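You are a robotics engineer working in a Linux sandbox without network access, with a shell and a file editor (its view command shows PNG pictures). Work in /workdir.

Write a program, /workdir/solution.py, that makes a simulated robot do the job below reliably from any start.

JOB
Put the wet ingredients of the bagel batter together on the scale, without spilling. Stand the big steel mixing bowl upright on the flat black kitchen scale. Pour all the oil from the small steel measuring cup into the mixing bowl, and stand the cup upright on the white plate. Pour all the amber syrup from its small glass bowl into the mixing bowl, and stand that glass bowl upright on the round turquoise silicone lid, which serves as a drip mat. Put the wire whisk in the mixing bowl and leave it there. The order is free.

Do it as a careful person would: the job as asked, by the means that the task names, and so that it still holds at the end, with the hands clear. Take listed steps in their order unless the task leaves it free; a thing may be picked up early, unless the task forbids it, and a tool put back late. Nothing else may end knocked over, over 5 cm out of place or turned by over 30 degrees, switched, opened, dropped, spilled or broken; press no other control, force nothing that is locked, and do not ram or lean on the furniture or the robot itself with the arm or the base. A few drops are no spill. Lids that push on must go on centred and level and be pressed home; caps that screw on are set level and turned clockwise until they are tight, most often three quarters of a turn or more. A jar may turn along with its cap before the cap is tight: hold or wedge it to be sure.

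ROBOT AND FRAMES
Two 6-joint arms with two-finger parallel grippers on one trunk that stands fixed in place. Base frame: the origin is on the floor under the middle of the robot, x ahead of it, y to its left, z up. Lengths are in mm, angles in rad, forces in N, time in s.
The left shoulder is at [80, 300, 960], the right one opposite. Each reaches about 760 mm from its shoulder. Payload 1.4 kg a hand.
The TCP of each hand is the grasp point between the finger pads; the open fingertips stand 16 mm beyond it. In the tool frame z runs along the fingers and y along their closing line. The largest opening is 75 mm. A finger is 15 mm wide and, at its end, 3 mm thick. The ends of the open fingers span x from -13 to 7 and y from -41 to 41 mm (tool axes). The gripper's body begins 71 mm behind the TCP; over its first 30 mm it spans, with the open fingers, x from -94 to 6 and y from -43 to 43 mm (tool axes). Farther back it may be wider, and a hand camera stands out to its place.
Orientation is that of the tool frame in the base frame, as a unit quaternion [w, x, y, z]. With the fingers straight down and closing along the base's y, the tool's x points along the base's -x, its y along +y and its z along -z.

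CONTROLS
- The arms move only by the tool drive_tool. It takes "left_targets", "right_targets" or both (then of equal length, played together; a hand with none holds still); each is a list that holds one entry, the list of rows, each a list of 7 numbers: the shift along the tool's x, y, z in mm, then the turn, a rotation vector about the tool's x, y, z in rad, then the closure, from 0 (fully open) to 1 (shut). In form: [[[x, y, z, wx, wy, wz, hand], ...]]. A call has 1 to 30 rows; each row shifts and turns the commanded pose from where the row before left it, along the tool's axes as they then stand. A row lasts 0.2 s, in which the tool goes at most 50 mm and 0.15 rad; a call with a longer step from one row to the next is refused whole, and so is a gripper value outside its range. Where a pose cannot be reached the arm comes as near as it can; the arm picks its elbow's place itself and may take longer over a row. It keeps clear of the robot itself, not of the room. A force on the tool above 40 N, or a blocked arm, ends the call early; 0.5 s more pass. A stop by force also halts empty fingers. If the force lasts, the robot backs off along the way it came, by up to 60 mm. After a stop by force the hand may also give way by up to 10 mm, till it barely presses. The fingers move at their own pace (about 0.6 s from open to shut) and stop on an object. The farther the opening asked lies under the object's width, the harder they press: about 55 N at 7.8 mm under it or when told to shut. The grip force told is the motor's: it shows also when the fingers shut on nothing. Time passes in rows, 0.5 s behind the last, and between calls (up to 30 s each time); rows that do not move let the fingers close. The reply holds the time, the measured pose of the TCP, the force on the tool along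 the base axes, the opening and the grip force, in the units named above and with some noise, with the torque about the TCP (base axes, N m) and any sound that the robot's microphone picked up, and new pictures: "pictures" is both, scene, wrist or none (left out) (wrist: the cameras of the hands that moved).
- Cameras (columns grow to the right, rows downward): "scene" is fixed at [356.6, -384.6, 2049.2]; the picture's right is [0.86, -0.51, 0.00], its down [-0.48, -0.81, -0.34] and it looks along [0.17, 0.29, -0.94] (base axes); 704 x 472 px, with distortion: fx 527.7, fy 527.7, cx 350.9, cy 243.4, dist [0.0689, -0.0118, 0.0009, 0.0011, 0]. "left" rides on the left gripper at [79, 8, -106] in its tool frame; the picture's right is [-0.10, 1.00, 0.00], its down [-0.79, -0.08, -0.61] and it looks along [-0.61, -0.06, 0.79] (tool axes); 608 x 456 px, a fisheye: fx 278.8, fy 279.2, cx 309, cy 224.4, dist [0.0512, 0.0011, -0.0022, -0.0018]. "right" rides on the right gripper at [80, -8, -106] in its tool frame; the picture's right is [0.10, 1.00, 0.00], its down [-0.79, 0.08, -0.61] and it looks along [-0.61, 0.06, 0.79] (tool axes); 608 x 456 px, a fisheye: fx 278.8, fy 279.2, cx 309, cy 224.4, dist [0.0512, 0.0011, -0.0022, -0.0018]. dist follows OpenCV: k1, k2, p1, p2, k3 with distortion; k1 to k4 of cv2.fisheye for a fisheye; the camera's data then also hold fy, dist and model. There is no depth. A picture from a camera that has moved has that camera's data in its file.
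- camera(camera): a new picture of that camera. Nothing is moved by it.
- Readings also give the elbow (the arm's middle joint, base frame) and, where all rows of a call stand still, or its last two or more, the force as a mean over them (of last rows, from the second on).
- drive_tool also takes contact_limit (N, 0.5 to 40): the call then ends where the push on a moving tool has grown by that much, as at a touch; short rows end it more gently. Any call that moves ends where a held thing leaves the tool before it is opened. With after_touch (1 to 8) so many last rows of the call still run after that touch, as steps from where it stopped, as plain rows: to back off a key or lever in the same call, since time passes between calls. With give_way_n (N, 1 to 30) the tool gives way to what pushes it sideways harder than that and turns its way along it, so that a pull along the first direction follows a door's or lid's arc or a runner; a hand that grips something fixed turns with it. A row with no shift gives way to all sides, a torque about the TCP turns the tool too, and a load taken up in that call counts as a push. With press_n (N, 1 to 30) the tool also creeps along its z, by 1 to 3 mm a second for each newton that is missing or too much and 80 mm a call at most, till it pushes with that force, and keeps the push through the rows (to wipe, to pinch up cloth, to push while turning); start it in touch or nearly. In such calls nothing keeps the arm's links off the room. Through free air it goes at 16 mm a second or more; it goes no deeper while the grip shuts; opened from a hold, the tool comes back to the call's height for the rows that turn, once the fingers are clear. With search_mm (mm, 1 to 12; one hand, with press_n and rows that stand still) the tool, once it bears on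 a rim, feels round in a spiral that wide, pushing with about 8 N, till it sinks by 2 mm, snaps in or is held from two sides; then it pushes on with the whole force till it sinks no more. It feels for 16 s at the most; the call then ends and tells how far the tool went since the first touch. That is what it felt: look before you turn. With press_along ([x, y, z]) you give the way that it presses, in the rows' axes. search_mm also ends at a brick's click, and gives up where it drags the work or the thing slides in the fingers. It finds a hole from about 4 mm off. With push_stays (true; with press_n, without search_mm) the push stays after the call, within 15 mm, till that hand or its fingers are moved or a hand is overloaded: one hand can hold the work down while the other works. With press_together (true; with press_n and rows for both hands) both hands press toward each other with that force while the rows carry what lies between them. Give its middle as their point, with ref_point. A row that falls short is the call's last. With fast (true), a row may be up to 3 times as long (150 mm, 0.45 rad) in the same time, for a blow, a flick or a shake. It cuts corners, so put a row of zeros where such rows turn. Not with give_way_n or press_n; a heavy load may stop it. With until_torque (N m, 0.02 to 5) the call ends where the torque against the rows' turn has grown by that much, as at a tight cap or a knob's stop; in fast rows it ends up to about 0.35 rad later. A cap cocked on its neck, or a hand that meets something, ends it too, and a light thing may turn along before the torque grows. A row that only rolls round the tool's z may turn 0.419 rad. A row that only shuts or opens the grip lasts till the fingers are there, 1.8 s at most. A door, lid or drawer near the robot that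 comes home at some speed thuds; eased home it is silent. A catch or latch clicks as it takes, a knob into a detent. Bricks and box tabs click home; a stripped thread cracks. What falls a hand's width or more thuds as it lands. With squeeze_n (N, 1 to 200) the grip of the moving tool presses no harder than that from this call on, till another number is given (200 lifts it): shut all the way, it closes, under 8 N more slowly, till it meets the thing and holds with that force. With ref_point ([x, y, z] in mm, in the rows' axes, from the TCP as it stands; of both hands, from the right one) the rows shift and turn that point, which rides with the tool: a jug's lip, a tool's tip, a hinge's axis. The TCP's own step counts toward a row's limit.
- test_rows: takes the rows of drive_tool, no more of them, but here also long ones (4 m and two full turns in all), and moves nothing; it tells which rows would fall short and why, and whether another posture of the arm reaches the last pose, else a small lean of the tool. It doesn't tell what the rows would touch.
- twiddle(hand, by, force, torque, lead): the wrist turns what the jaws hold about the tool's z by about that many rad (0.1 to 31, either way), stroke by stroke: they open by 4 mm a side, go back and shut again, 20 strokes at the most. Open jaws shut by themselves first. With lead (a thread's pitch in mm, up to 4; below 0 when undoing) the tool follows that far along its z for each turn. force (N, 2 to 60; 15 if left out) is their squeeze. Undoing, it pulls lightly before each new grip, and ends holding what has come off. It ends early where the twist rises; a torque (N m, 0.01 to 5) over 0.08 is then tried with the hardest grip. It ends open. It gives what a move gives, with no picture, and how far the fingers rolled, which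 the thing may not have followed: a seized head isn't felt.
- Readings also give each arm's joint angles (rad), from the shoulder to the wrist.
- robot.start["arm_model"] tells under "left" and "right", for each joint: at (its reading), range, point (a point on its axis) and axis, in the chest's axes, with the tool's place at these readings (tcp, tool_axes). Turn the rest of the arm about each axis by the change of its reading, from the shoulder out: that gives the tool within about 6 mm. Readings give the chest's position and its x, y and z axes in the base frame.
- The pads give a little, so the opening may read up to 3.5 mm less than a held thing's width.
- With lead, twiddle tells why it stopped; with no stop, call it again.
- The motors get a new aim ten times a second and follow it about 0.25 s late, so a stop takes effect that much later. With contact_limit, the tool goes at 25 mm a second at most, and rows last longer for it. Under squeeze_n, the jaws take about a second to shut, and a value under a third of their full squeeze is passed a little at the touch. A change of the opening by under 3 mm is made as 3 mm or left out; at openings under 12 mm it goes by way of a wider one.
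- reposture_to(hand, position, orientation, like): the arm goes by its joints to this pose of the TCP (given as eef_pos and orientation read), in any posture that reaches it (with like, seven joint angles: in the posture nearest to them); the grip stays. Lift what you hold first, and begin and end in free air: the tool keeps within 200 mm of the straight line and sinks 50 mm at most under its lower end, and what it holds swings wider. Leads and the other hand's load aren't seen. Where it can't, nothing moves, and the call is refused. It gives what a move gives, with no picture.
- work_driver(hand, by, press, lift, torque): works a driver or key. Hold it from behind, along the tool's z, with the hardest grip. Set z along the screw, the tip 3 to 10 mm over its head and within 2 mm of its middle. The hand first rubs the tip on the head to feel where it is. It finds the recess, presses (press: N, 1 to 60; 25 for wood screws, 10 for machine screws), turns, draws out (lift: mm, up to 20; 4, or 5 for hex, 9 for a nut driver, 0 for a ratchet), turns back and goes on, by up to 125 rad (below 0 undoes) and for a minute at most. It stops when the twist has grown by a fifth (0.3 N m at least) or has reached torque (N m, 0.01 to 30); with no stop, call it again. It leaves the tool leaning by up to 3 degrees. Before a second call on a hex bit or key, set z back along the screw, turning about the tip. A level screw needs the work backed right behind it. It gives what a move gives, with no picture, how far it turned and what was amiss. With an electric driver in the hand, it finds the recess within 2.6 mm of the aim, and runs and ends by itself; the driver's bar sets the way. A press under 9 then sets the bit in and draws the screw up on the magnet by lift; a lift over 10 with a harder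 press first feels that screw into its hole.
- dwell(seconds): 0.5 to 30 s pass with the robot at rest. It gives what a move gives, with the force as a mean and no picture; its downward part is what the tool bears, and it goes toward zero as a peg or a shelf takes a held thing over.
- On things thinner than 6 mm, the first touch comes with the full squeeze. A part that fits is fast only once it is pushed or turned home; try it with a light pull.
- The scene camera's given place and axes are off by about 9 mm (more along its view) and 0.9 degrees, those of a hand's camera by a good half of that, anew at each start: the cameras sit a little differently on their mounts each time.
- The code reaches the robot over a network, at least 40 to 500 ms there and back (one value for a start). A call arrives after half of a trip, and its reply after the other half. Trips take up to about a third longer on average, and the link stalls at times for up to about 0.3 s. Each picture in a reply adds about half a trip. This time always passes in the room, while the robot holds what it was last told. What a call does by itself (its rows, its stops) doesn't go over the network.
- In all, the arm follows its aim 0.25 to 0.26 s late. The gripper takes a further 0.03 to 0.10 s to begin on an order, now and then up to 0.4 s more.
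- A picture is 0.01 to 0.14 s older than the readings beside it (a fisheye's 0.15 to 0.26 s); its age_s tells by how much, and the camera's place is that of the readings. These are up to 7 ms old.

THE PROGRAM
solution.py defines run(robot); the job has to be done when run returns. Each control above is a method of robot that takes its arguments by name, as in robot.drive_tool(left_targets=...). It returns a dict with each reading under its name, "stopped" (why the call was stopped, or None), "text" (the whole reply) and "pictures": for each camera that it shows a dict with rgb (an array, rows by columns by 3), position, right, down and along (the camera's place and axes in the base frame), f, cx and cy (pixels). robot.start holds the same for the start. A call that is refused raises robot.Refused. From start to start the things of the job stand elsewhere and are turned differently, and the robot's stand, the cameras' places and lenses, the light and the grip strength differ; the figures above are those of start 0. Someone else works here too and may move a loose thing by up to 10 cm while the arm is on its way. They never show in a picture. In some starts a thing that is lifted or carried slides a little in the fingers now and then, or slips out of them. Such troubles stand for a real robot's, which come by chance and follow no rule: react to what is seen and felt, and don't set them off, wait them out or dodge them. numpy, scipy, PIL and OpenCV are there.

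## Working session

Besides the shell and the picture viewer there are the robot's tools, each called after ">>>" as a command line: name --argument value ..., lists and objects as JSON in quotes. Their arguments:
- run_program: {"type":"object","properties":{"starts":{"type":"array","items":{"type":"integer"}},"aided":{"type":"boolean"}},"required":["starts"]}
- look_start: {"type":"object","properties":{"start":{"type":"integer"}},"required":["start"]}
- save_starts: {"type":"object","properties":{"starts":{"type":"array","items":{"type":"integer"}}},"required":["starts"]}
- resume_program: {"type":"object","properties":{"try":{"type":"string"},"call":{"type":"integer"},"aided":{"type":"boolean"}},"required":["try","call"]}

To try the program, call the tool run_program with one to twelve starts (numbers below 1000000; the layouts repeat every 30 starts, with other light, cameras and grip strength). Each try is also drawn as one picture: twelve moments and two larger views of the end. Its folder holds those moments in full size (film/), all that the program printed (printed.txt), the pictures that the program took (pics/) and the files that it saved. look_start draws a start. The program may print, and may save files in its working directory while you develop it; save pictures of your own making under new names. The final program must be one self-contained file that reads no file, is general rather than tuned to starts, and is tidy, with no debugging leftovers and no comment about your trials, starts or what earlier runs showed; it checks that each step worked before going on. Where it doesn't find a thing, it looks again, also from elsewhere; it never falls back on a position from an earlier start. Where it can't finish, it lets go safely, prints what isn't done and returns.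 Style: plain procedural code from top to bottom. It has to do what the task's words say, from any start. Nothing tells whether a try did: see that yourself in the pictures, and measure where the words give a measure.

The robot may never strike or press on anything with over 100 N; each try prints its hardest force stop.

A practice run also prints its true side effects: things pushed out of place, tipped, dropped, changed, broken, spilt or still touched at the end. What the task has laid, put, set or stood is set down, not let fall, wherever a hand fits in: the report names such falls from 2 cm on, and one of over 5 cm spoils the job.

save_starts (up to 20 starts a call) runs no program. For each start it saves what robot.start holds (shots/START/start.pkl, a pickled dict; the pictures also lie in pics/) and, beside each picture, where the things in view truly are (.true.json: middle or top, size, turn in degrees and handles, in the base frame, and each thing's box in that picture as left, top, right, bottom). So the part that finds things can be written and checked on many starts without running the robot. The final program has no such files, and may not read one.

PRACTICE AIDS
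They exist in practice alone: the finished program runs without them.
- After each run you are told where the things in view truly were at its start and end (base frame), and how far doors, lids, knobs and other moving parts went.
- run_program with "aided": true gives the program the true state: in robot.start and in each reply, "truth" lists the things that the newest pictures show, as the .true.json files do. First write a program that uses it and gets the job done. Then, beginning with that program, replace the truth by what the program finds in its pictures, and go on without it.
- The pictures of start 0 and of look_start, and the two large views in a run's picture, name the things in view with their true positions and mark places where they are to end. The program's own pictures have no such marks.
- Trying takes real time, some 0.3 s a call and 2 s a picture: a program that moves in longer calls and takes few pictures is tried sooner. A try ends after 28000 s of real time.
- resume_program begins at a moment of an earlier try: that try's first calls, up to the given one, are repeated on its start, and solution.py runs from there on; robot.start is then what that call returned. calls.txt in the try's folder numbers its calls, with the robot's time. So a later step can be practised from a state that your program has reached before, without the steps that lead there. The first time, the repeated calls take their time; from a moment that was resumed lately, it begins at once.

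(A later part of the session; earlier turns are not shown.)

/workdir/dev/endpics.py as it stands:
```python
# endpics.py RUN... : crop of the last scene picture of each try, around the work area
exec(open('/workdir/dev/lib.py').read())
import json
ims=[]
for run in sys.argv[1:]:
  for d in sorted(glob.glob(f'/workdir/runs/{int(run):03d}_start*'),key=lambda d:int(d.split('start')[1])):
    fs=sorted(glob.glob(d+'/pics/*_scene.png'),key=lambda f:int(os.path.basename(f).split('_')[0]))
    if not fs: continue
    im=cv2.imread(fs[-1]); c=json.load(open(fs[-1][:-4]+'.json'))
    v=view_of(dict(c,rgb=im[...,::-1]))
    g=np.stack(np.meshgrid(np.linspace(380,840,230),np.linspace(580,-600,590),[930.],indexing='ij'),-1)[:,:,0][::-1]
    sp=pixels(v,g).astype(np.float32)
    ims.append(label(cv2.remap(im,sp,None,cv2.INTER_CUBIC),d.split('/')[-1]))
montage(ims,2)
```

>>> run_program --starts '[330,335,336,337,342,343,347,348,349,352,355,358]'

```text
start 330: the program ran to its end; ended at 541 s after 194 calls; force stops 0; side effects: none; picture: runs/072_start330/film.png
truly, at the start (base frame, mm): steel mixing bowl middle [493.0, -361.0, 972.0], turned -171.0 degrees; kitchen scale pan top [628.0, -60.0, 928.0], turned -90.0 degrees; measuring cup middle [732.0, 160.0, 936.0], turned 0.0 degrees; side plate middle [476.0, 341.0, 920.0], turned 171.0 degrees; glass syrup bowl middle [777.0, -215.0, 935.0], turned 97.0 degrees; silicone cup lid middle [720.0, -350.0, 920.0], turned -90.0 degrees; whisk middle [420.0, 20.0, 937.0], turned -95.0 degrees; baking unit top drawer middle [609.0, 250.0, 723.0], slid to 0.0 (shut 0.0, open 380.0)
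truly, at the end (base frame, mm): steel mixing bowl middle [637.0, -56.0, 990.0], turned -120.0 degrees; kitchen scale pan top [628.0, -60.0, 928.0], turned -90.0 degrees; measuring cup middle [514.0, 339.0, 942.0], turned -5.0 degrees; side plate middle [476.0, 341.0, 920.0], turned 171.0 degrees; glass syrup bowl middle [711.0, -357.0, 955.0], turned 101.0 degrees; silicone cup lid middle [720.0, -350.0, 920.0], turned -90.0 degrees; whisk middle [585.0, -76.0, 1024.0], turned 27.0 degrees
truly, parts that move: baking unit top drawer slides from 0 (shut) to 380 (open) mm: 0 at the start, 0 to 0 on the way, 0 at the end; kitchen scale tare button slides from 0 (shut) to 2 (open) mm: -0 at the start, -0 to -0 on the way, -0 at the end
All four steps are done.

start 335: the program ran to its end; ended at 595 s after 191 calls; force stops 0; side effects: none; picture: runs/072_start335/film.png
truly, at the start (base frame, mm): steel mixing bowl middle [486.0, -289.0, 972.0], turned 10.0 degrees; kitchen scale pan top [628.0, 40.0, 928.0], turned -90.0 degrees; measuring cup middle [732.0, 260.0, 936.0], turned 0.0 degrees; side plate middle [485.0, 362.0, 920.0], turned 150.0 degrees; glass syrup bowl middle [802.0, -104.0, 935.0], turned -173.0 degrees; silicone cup lid middle [722.0, -278.0, 920.0], turned 98.0 degrees; whisk middle [425.0, 27.0, 937.0], turned -79.0 degrees; kitchen scale tare button middle [524.0, -15.0, 929.0], slid to -0.0 (shut 0.0, open 2.0); kitchen scale middle [610.0, 40.0, 919.0], turned -90.0 degrees; baking unit top drawer middle [609.0, 350.0, 723.0], slid to 0.0 (shut 0.0, open 380.0)
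truly, at the end (base frame, mm): steel mixing bowl middle [627.0, 39.0, 990.0], turned 12.0 degrees; kitchen scale pan top [628.0, 40.0, 928.0], turned -90.0 degrees; measuring cup middle [522.0, 377.0, 942.0], turned 29.0 degrees; side plate middle [485.0, 362.0, 920.0], turned 150.0 degrees; glass syrup bowl middle [716.0, -281.0, 955.0], turned -168.0 degrees; silicone cup lid middle [722.0, -278.0, 920.0], turned 98.0 degrees; whisk middle [594.0, -11.0, 1024.0], turned 39.0 degrees
truly, parts that move: kitchen scale tare button slides from 0 (shut) to 2 (open) mm: -0 at the start, -0 to -0 on the way, -0 at the end; baking unit top drawer slides from 0 (shut) to 380 (open) mm: 0 at the start, 0 to 0 on the way, 0 at the end; bowl cupboard drawer slides from 0 (shut) to 380 (open) mm: 0 at the start, 0 to 0 on the way, 0 at the end
All four steps are done.

start 336: the program ran to its end; ended at 584 s after 193 calls; force stops 0; side effects: none; picture: runs/072_start336/film.png
truly, at the start (base frame, mm): steel mixing bowl middle [510.0, -170.0, 972.0], turned -90.0 degrees; kitchen scale pan top [628.0, 90.0, 928.0], turned -90.0 degrees; measuring cup middle [732.0, 310.0, 936.0], turned 0.0 degrees; side plate middle [500.0, 426.0, 920.0], turned -32.0 degrees; glass syrup bowl middle [712.0, -66.0, 935.0], turned 107.0 degrees; silicone cup lid middle [709.0, -277.0, 920.0], turned 90.0 degrees; whisk middle [440.0, 100.0, 937.0], turned 90.0 degrees; kitchen scale tare button middle [524.0, 35.0, 929.0], slid to -0.0 (shut 0.0, open 2.0); baking unit top drawer middle [609.0, 400.0, 723.0], slid to 0.0 (shut 0.0, open 380.0); kitchen scale middle [610.0, 90.0, 919.0], turned -90.0 degrees; bowl cupboard drawer middle [609.0, -225.0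, 734.0], slid to 0.0 (shut 0.0, open 380.0)
truly, at the end (base frame, mm): steel mixing bowl middle [654.0, 89.0, 990.0], turned -88.0 degrees; kitchen scale pan top [628.0, 90.0, 928.0], turned -90.0 degrees; measuring cup middle [542.0, 417.0, 942.0], turned -11.0 degrees; side plate middle [500.0, 426.0, 920.0], turned -32.0 degrees; glass syrup bowl middle [705.0, -285.0, 955.0], turned 113.0 degrees; silicone cup lid middle [710.0, -277.0, 920.0], turned 90.0 degrees; whisk middle [624.0, 43.0, 1024.0], turned 56.0 degrees
truly, parts that move: kitchen scale tare button slides from 0 (shut) to 2 (open) mm: -0 at the start, -0 to -0 on the way, -0 at the end; baking unit top drawer slides from 0 (shut) to 380 (open) mm: 0 at the start, 0 to 0 on the way, 0 at the end; bowl cupboard drawer slides from 0 (shut) to 380 (open) mm: 0 at the start, 0 to 0 on the way, 0 at the end
All four steps are done.

start 337: the program ran to its end; ended at 538 s after 198 calls; force stops 0; side effects: none; picture: runs/072_start337/film.png
truly, at the start (base frame, mm): steel mixing bowl middle [510.0, -320.0, 972.0], turned -90.0 degrees; kitchen scale pan top [628.0, -60.0, 928.0], turned -90.0 degrees; measuring cup middle [732.0, 160.0, 936.0], turned 0.0 degrees; side plate middle [491.0, 325.0, 920.0], turned -32.0 degrees; glass syrup bowl middle [801.0, -219.0, 935.0], turned -14.0 degrees; silicone cup lid middle [720.0, -350.0, 920.0], turned -90.0 degrees; whisk middle [412.0, -18.0, 937.0], turned 93.0 degrees; baking unit top drawer middle [609.0, 250.0, 723.0], slid to 0.0 (shut 0.0, open 380.0)
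truly, at the end (base frame, mm): steel mixing bowl middle [640.0, -64.0, 990.0], turned -99.0 degrees; kitchen scale pan top [628.0, -60.0, 928.0], turned -90.0 degrees; measuring cup middle [541.0, 323.0, 942.0], turned -6.0 degrees; side plate middle [491.0, 325.0, 920.0], turned -32.0 degrees; glass syrup bowl middle [718.0, -351.0, 955.0], turned 17.0 degrees; silicone cup lid middle [721.0, -350.0, 920.0], turned -90.0 degrees; whisk middle [610.0, -12.0, 1026.0], turned -38.0 degrees
truly, parts that move: baking unit top drawer slides from 0 (shut) to 380 (open) mm: 0 at the start, 0 to 0 on the way, 0 at the end; kitchen scale tare button slides from 0 (shut) to 2 (open) mm: -0 at the start, -0 to -0 on the way, -0 at the end; bowl cupboard drawer slides from 0 (shut) to 380 (open) mm: 0 at the start, 0 to 0 on the way, 0 at the end
All four steps are done.

start 342: the program ran to its end; ended at 532 s after 187 calls; force stops 0; side effects: none; picture: runs/072_start342/film.png
truly, at the start (base frame, mm): steel mixing bowl middle [510.0, -320.0, 972.0], turned -90.0 degrees; kitchen scale pan top [628.0, -60.0, 928.0], turned -90.0 degrees; measuring cup middle [732.0, 160.0, 936.0], turned 0.0 degrees; side plate middle [518.0, 266.0, 920.0], turned -172.0 degrees; glass syrup bowl middle [714.0, -223.0, 935.0], turned 123.0 degrees; silicone cup lid middle [720.0, -350.0, 920.0], turned -90.0 degrees; whisk middle [440.0, -50.0, 937.0], turned 90.0 degrees; baking unit top drawer middle [609.0, 250.0, 723.0], slid to 0.0 (shut 0.0, open 380.0)
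truly, at the end (base frame, mm): steel mixing bowl middle [636.0, -63.0, 990.0], turned -83.0 degrees; kitchen scale pan top [628.0, -60.0, 928.0], turned -90.0 degrees; measuring cup middle [560.0, 256.0, 942.0], turned -13.0 degrees; side plate middle [518.0, 266.0, 920.0], turned -172.0 degrees; glass syrup bowl middle [718.0, -353.0, 955.0], turned 100.0 degrees; silicone cup lid middle [721.0, -350.0, 920.0], turned -90.0 degrees; whisk middle [638.0, -118.0, 1024.0], turned 81.0 degrees
truly, parts that move: baking unit top drawer slides from 0 (shut) to 380 (open) mm: 0 at the start, 0 to 0 on the way, 0 at the end; kitchen scale tare button slides from 0 (shut) to 2 (open) mm: -0 at the start, -0 to -0 on the way, -0 at the end; bowl cupboard drawer slides from 0 (shut) to 380 (open) mm: 0 at the start, 0 to 0 on the way, 0 at the end
All four steps are done.

start 343: the program ran to its end; ended at 602 s after 229 calls; force stops 0; side effects: none; picture: runs/072_start343/film.png
truly, at the start (base frame, mm): steel mixing bowl middle [512.0, -244.0, 972.0], turned 90.0 degrees; kitchen scale pan top [628.0, 40.0, 928.0], turned -90.0 degrees; measuring cup middle [732.0, 260.0, 936.0], turned 0.0 degrees; side plate middle [538.0, 332.0, 920.0], turned -90.0 degrees; glass syrup bowl middle [717.0, -110.0, 935.0], turned -101.0 degrees; silicone cup lid middle [729.0, -273.0, 920.0], turned 171.0 degrees; whisk middle [440.0, 50.0, 937.0], turned 90.0 degrees; baking unit top drawer middle [609.0, 350.0, 723.0], slid to 0.0 (shut 0.0, open 380.0); bowl cupboard drawer middle [609.0, -275.0, 734.0], slid to 0.0 (shut 0.0, open 380.0); kitchen scale tare button middle [524.0, -15.0, 929.0], slid to -0.0 (shut 0.0, open 2.0); kitchen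 scale middle [610.0, 40.0, 919.0], turned -90.0 degrees
truly, at the end (base frame, mm): steel mixing bowl middle [631.0, 34.0, 990.0], turned 142.0 degrees; measuring cup middle [580.0, 328.0, 942.0], turned -4.0 degrees; side plate middle [538.0, 332.0, 920.0], turned -90.0 degrees; glass syrup bowl middle [722.0, -277.0, 955.0], turned -115.0 degrees; silicone cup lid middle [730.0, -273.0, 920.0], turned 171.0 degrees; whisk middle [577.0, 40.0, 1026.0], turned -17.0 degrees
truly, parts that move: baking unit top drawer slides from 0 (shut) to 380 (open) mm: 0 at the start, 0 to 0 on the way, 0 at the end; bowl cupboard drawer slides from 0 (shut) to 380 (open) mm: 0 at the start, 0 to 0 on the way, 0 at the end; kitchen scale tare button slides from 0 (shut) to 2 (open) mm: -0 at the start, -0 to -0 on the way, -0 at the end
Setback: the left arm: stopped in row 9 (left hand): the held thing left the tool; the commanded pose is now the measured one
All four steps are done.

start 347: the program ran to its end; ended at 604 s after 203 calls; force stops 0; side effects: none; picture: runs/072_start347/film.png
truly, at the start (base frame, mm): steel mixing bowl middle [479.0, -290.0, 972.0], turned -93.0 degrees; kitchen scale pan top [628.0, 40.0, 928.0], turned -90.0 degrees; measuring cup middle [732.0, 260.0, 936.0], turned 0.0 degrees; side plate middle [476.0, 347.0, 920.0], turned 7.0 degrees; glass syrup bowl middle [751.0, -107.0, 935.0], turned 8.0 degrees; silicone cup lid middle [710.0, -268.0, 920.0], turned -52.0 degrees; whisk middle [416.0, 31.0, 937.0], turned -88.0 degrees; kitchen scale tare button middle [524.0, -15.0, 929.0], slid to -0.0 (shut 0.0, open 2.0); kitchen scale middle [610.0, 40.0, 919.0], turned -90.0 degrees; baking unit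 top drawer middle [609.0, 350.0, 723.0], slid to 0.0 (shut 0.0, open 380.0)
truly, at the end (base frame, mm): steel mixing bowl middle [628.0, 41.0, 990.0], turned -92.0 degrees; kitchen scale pan top [628.0, 40.0, 928.0], turned -90.0 degrees; measuring cup middle [502.0, 315.0, 942.0], turned -54.0 degrees; side plate middle [476.0, 347.0, 920.0], turned 7.0 degrees; glass syrup bowl middle [707.0, -272.0, 955.0], turned 5.0 degrees; silicone cup lid middle [711.0, -268.0, 920.0], turned -52.0 degrees; whisk middle [589.0, 7.0, 1025.0], turned 43.0 degrees
truly, parts that move: kitchen scale tare button slides from 0 (shut) to 2 (open) mm: -0 at the start, -0 to -0 on the way, -0 at the end; baking unit top drawer slides from 0 (shut) to 380 (open) mm: 0 at the start, 0 to 0 on the way, 0 at the end; bowl cupboard drawer slides from 0 (shut) to 380 (open) mm: 0 at the start, 0 to 0 on the way, 0 at the end
All four steps are done.

start 348: the program ran to its end; ended at 532 s after 204 calls; force stops 0; side effects: none; picture: runs/072_start348/film.png
truly, at the start (base frame, mm): steel mixing bowl middle [510.0, -270.0, 972.0], turned -90.0 degrees; kitchen scale pan top [628.0, -10.0, 928.0], turned -90.0 degrees; measuring cup middle [732.0, 210.0, 936.0], turned 0.0 degrees; side plate middle [483.0, 293.0, 920.0], turned -30.0 degrees; glass syrup bowl middle [732.0, -169.0, 935.0], turned -84.0 degrees; silicone cup lid middle [720.0, -300.0, 920.0], turned -90.0 degrees; whisk middle [440.0, 0.0, 937.0], turned 90.0 degrees; baking unit top drawer middle [609.0, 300.0, 723.0], slid to 0.0 (shut 0.0, open 380.0); kitchen scale tare button middle [524.0, -65.0, 929.0], slid to -0.0 (shut 0.0, open 2.0); kitchen scale middle [610.0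, -10.0, 919.0], turned -90.0 degrees
truly, at the end (base frame, mm): steel mixing bowl middle [636.0, -4.0, 990.0], turned -91.0 degrees; kitchen scale pan top [628.0, -10.0, 928.0], turned -90.0 degrees; measuring cup middle [530.0, 289.0, 942.0], turned -10.0 degrees; side plate middle [483.0, 293.0, 920.0], turned -30.0 degrees; glass syrup bowl middle [718.0, -303.0, 955.0], turned -88.0 degrees; silicone cup lid middle [720.0, -300.0, 920.0], turned -90.0 degrees; whisk middle [625.0, -60.0, 1024.0], turned 89.0 degrees
truly, parts that move: baking unit top drawer slides from 0 (shut) to 380 (open) mm: 0 at the start, 0 to 0 on the way, 0 at the end; kitchen scale tare button slides from 0 (shut) to 2 (open) mm: -0 at the start, -0 to -0 on the way, -0 at the end; bowl cupboard drawer slides from 0 (shut) to 380 (open) mm: 0 at the start, 0 to 0 on the way, 0 at the end
All four steps are done.

start 349: the program ran to its end; ended at 509 s after 193 calls; force stops 0; side effects: none; picture: runs/072_start349/film.png
truly, at the start (base frame, mm): steel mixing bowl middle [502.0, -414.0, 972.0], turned 163.0 degrees; kitchen scale pan top [628.0, -60.0, 928.0], turned -90.0 degrees; measuring cup middle [732.0, 160.0, 936.0], turned 0.0 degrees; side plate middle [473.0, 290.0, 920.0], turned -107.0 degrees; glass syrup bowl middle [705.0, -206.0, 935.0], turned 1.0 degrees; silicone cup lid middle [720.0, -350.0, 920.0], turned -90.0 degrees; whisk middle [440.0, -50.0, 937.0], turned 90.0 degrees; baking unit top drawer middle [609.0, 250.0, 723.0], slid to 0.0 (shut 0.0, open 380.0); bowl cupboard drawer middle [609.0, -375.0, 734.0], slid to 0.0 (shut 0.0, open 380.0)
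truly, at the end (base frame, mm): steel mixing bowl middle [629.0, -57.0, 990.0], turned 161.0 degrees; kitchen scale pan top [628.0, -60.0, 928.0], turned -90.0 degrees; measuring cup middle [513.0, 287.0, 942.0], turned -4.0 degrees; side plate middle [473.0, 290.0, 920.0], turned -107.0 degrees; glass syrup bowl middle [722.0, -358.0, 955.0], turned -86.0 degrees; silicone cup lid middle [721.0, -350.0, 920.0], turned -90.0 degrees; whisk middle [626.0, -109.0, 1026.0], turned 94.0 degrees
truly, parts that move: baking unit top drawer slides from 0 (shut) to 380 (open) mm: 0 at the start, 0 to 0 on the way, 0 at the end; bowl cupboard drawer slides from 0 (shut) to 380 (open) mm: 0 at the start, 0 to 0 on the way, 0 at the end; kitchen scale tare button slides from 0 (shut) to 2 (open) mm: -0 at the start, -0 to -0 on the way, -0 at the end
All four steps are done.

start 352: the program ran to its end; ended at 668 s after 237 calls; force stops 0; side effects: none; picture: runs/072_start352/film.png
truly, at the start (base frame, mm): steel mixing bowl middle [506.0, -245.0, 972.0], turned -177.0 degrees; kitchen scale pan top [628.0, 40.0, 928.0], turned -90.0 degrees; measuring cup middle [732.0, 260.0, 936.0], turned 0.0 degrees; side plate middle [503.0, 392.0, 920.0], turned 66.0 degrees; glass syrup bowl middle [739.0, -114.0, 935.0], turned 108.0 degrees; silicone cup lid middle [731.0, -313.0, 920.0], turned -4.0 degrees; whisk middle [440.0, 50.0, 937.0], turned 90.0 degrees; baking unit top drawer middle [609.0, 350.0, 723.0], slid to 0.0 (shut 0.0, open 380.0); bowl cupboard drawer middle [609.0, -275.0, 734.0], slid to 0.0 (shut 0.0, open 380.0); kitchen scale tare button middle [524.0, -15.0, 929.0], slid to -0.0 (shut 0.0, open 2.0); kitchen scale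 middle [610.0, 40.0, 919.0], turned -90.0 degrees
truly, at the end (base frame, mm): steel mixing bowl middle [630.0, 35.0, 990.0], turned -174.0 degrees; kitchen scale pan top [628.0, 40.0, 928.0], turned -90.0 degrees; measuring cup middle [533.0, 382.0, 942.0], turned -18.0 degrees; side plate middle [503.0, 392.0, 920.0], turned 66.0 degrees; glass syrup bowl middle [726.0, -316.0, 955.0], turned 90.0 degrees; silicone cup lid middle [734.0, -313.0, 920.0], turned -4.0 degrees; whisk middle [634.0, -18.0, 1024.0], turned 88.0 degrees
truly, parts that move: baking unit top drawer slides from 0 (shut) to 380 (open) mm: 0 at the start, 0 to 0 on the way, 0 at the end; bowl cupboard drawer slides from 0 (shut) to 380 (open) mm: 0 at the start, 0 to 0 on the way, 0 at the end; kitchen scale tare button slides from 0 (shut) to 2 (open) mm: -0 at the start, -0 to -0 on the way, -0 at the end
All four steps are done.

start 355: the program ran to its end; ended at 541 s after 196 calls; force stops 0; side effects: none; picture: runs/072_start355/film.png
truly, at the start (base frame, mm): steel mixing bowl middle [510.0, -320.0, 972.0], turned -90.0 degrees; kitchen scale pan top [628.0, -60.0, 928.0], turned -90.0 degrees; measuring cup middle [732.0, 160.0, 936.0], turned 0.0 degrees; side plate middle [486.0, 273.0, 920.0], turned -30.0 degrees; glass syrup bowl middle [724.0, -220.0, 935.0], turned 129.0 degrees; silicone cup lid middle [736.0, -376.0, 920.0], turned -178.0 degrees; whisk middle [440.0, -50.0, 937.0], turned 90.0 degrees; baking unit top drawer middle [609.0, 250.0, 723.0], slid to 0.0 (shut 0.0, open 380.0)
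truly, at the end (base frame, mm): steel mixing bowl middle [642.0, -74.0, 990.0], turned -91.0 degrees; kitchen scale pan top [628.0, -60.0, 928.0], turned -90.0 degrees; measuring cup middle [533.0, 264.0, 942.0], turned -12.0 degrees; side plate middle [486.0, 273.0, 920.0], turned -30.0 degrees; glass syrup bowl middle [729.0, -379.0, 955.0], turned 92.0 degrees; silicone cup lid middle [736.0, -376.0, 920.0], turned -179.0 degrees; whisk middle [634.0, -130.0, 1023.0], turned 90.0 degrees
truly, parts that move: baking unit top drawer slides from 0 (shut) to 380 (open) mm: 0 at the start, 0 to 0 on the way, 0 at the end; kitchen scale tare button slides from 0 (shut) to 2 (open) mm: -0 at the start, -0 to -0 on the way, -0 at the end; bowl cupboard drawer slides from 0 (shut) to 380 (open) mm: 0 at the start, 0 to 0 on the way, 0 at the end
All four steps are done.

start 358: the program ran to its end; ended at 538 s after 208 calls; force stops 0; side effects: none; picture: runs/072_start358/film.png
truly, at the start (base frame, mm): steel mixing bowl middle [481.0, -266.0, 972.0], turned -180.0 degrees; kitchen scale pan top [628.0, 40.0, 928.0], turned -90.0 degrees; measuring cup middle [732.0, 260.0, 936.0], turned 0.0 degrees; side plate middle [505.0, 434.0, 920.0], turned -97.0 degrees; glass syrup bowl middle [743.0, -111.0, 935.0], turned 6.0 degrees; silicone cup lid middle [696.0, -383.0, 920.0], turned -176.0 degrees; whisk middle [440.0, 50.0, 937.0], turned 90.0 degrees; kitchen scale tare button middle [524.0, -15.0, 929.0], slid to -0.0 (shut 0.0, open 2.0); kitchen scale middle [610.0, 40.0, 919.0], turned -90.0 degrees; baking unit top drawer middle [609.0, 350.0, 723.0], slid to 0.0 (shut 0.0, open 380.0)
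truly, at the end (base frame, mm): steel mixing bowl middle [629.0, 39.0, 990.0], turned 157.0 degrees; kitchen scale pan top [628.0, 40.0, 928.0], turned -90.0 degrees; measuring cup middle [545.0, 442.0, 942.0], turned 7.0 degrees; side plate middle [505.0, 434.0, 920.0], turned -97.0 degrees; glass syrup bowl middle [692.0, -385.0, 955.0], turned 8.0 degrees; silicone cup lid middle [697.0, -383.0, 920.0], turned -176.0 degrees; whisk middle [576.0, 54.0, 1025.0], turned -23.0 degrees
truly, parts that move: kitchen scale tare button slides from 0 (shut) to 2 (open) mm: -0 at the start, -0 to -0 on the way, -0 at the end; baking unit top drawer slides from 0 (shut) to 380 (open) mm: 0 at the start, 0 to 0 on the way, 0 at the end; bowl cupboard drawer slides from 0 (shut) to 380 (open) mm: 0 at the start, 0 to 0 on the way, 0 at the end
All four steps are done.
```

```bash
cd /workdir; python3 dev/endpics.py 72; cat dev/ends.py | head -40; python3 dev/ends.py 72 2>&1 | tail -15; cat dev/seq.py
```

```text
exec(open('/workdir/dev/lib.py').read())
run=int(sys.argv[1])
for d in sorted(glob.glob(f'/workdir/runs/{run:03d}_start*'),key=lambda d:int(d.split('start')[1])):
    L=pickle.load(open(d+'/log.pkl','rb')); T=[e for e in L if e['kind']=='scene'][-1]['truth']
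    if not T: continue
    print(d.split('start')[1],' '.join(f"{n} {(T[n][0]-T[TARGET[n]][0]-SEAT.get(TARGET[n],0)).round()}" for n in TARGET if n in T))
Traceback (most recent call last):
  File "/workdir/dev/ends.py", line 4, in <module>
    L=pickle.load(open(d+'/log.pkl','rb')); T=[e for e in L if e['kind']=='scene'][-1]['truth']
                  ~~~~^^^^^^^^^^^^^^^^^^^
FileNotFoundError: [Errno 2] No such file or directory: '/workdir/runs/072_start330/log.pkl'
# seq.py RUN START first last [cam] : crops of the scene pictures (or whole wrist pictures) of a try
exec(open('/workdir/dev/lib.py').read())
import json
run,s,a,b=map(int,sys.argv[1:5]); cam=sys.argv[5] if len(sys.argv)>5 else 'scene'
d=f'/workdir/runs/{run:03d}_start{s}'
fs=[f for f in sorted(glob.glob(d+f'/pics/*_{cam}.png'),key=lambda f:int(os.path.basename(f).split('_')[0])) if a<=int(os.path.basename(f).split('_')[0])<=b]
ims=[]
for f in fs:
    im=cv2.imread(f)
    if cam=='scene':
        v=view_of(dict(json.load(open(f[:-4]+'.json')),rgb=im[...,::-1]))
        g=np.stack(np.meshgrid(np.linspace(340,880,270),np.linspace(580,-600,590),[930.],indexing='ij'),-1)[:,:,0][::-1]
        im=cv2.remap(im,pixels(v,g).astype(np.float32),None,cv2.INTER_CUBIC)
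    ims.append(label(im,os.path.basename(f)))
print(len(ims)); montage(ims,2,sys.argv[6] if len(sys.argv)>6 else '/workdir/dev/m0.png')
```

View /workdir/dev/m0.png

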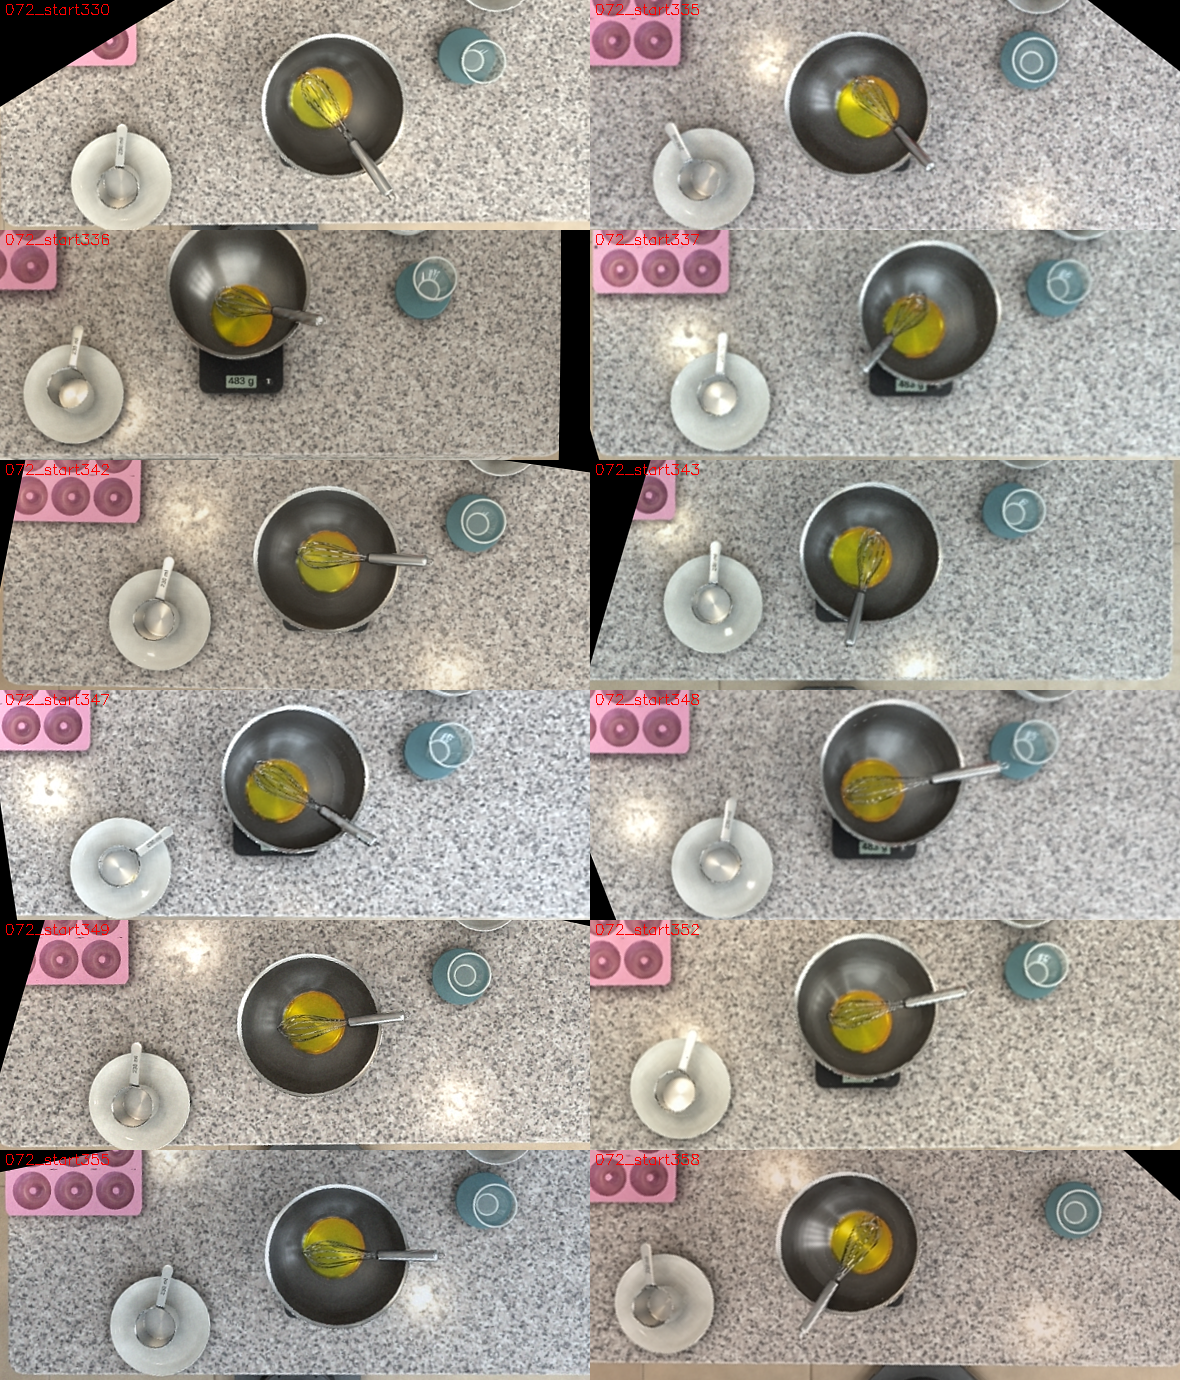

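```bash
cd /workdir && cmp solution.py old/final_v22.py && echo same && wc -l solution.py && grep -a -n "" runs/072_start343/calls.txt | tail -60 && cat runs/072_start343/printed.txt
```

```text
same
1454 solution.py
170:170 474.2 s drive_tool
171:171 475.0 s reposture_to
172:172 477.0 s drive_tool
173:173 479.4 s drive_tool
174:174 484.8 s drive_tool
175:175 485.6 s reposture_to
176:176 485.7 s camera
177:177 498.1 s drive_tool
178:178 503.4 s drive_tool
179:179 504.2 s drive_tool
180:180 507.9 s drive_tool
181:181 509.1 s drive_tool
182:182 510.1 s drive_tool
183:183 511.1 s drive_tool
184:184 512.1 s drive_tool
185:185 513.1 s drive_tool
186:186 514.1 s drive_tool
187:187 515.1 s drive_tool
188:188 516.1 s drive_tool
189:189 517.1 s drive_tool
190:190 517.9 s drive_tool
191:191 520.6 s drive_tool
192:192 521.6 s drive_tool
193:193 523.2 s drive_tool
194:194 524.2 s drive_tool
195:195 525.2 s drive_tool
196:196 526.2 s drive_tool
197:197 527.0 s drive_tool
198:198 528.9 s drive_tool
199:199 530.8 s drive_tool
200:200 532.4 s drive_tool
201:201 534.2 s drive_tool
202:202 537.9 s drive_tool
203:203 545.2 s drive_tool
204:204 551.8 s drive_tool
205:205 558.2 s drive_tool
206:206 558.3 s camera
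207:207 559.7 s drive_tool
208:208 566.5 s drive_tool
209:209 567.5 s drive_tool
210:210 568.6 s drive_tool
211:211 569.6 s drive_tool
212:212 569.7 s camera
213:213 572.9 s drive_tool
214:214 573.9 s drive_tool
215:215 575.1 s drive_tool
216:216 576.8 s drive_tool
217:217 578.5 s drive_tool
218:218 580.4 s drive_tool
219:219 582.1 s drive_tool
220:220 584.0 s drive_tool
221:221 585.2 s drive_tool
222:222 586.3 s drive_tool
223:223 587.5 s drive_tool
224:224 589.5 s drive_tool
225:225 592.1 s drive_tool
226:226 594.7 s drive_tool
227:227 600.9 s drive_tool
228:228 601.7 s reposture_to
229:229 601.9 s camera
Setback: the left arm: stopped in row 9 (left hand): the held thing left the tool; the commanded pose is now the measured one
All four steps are done.
```

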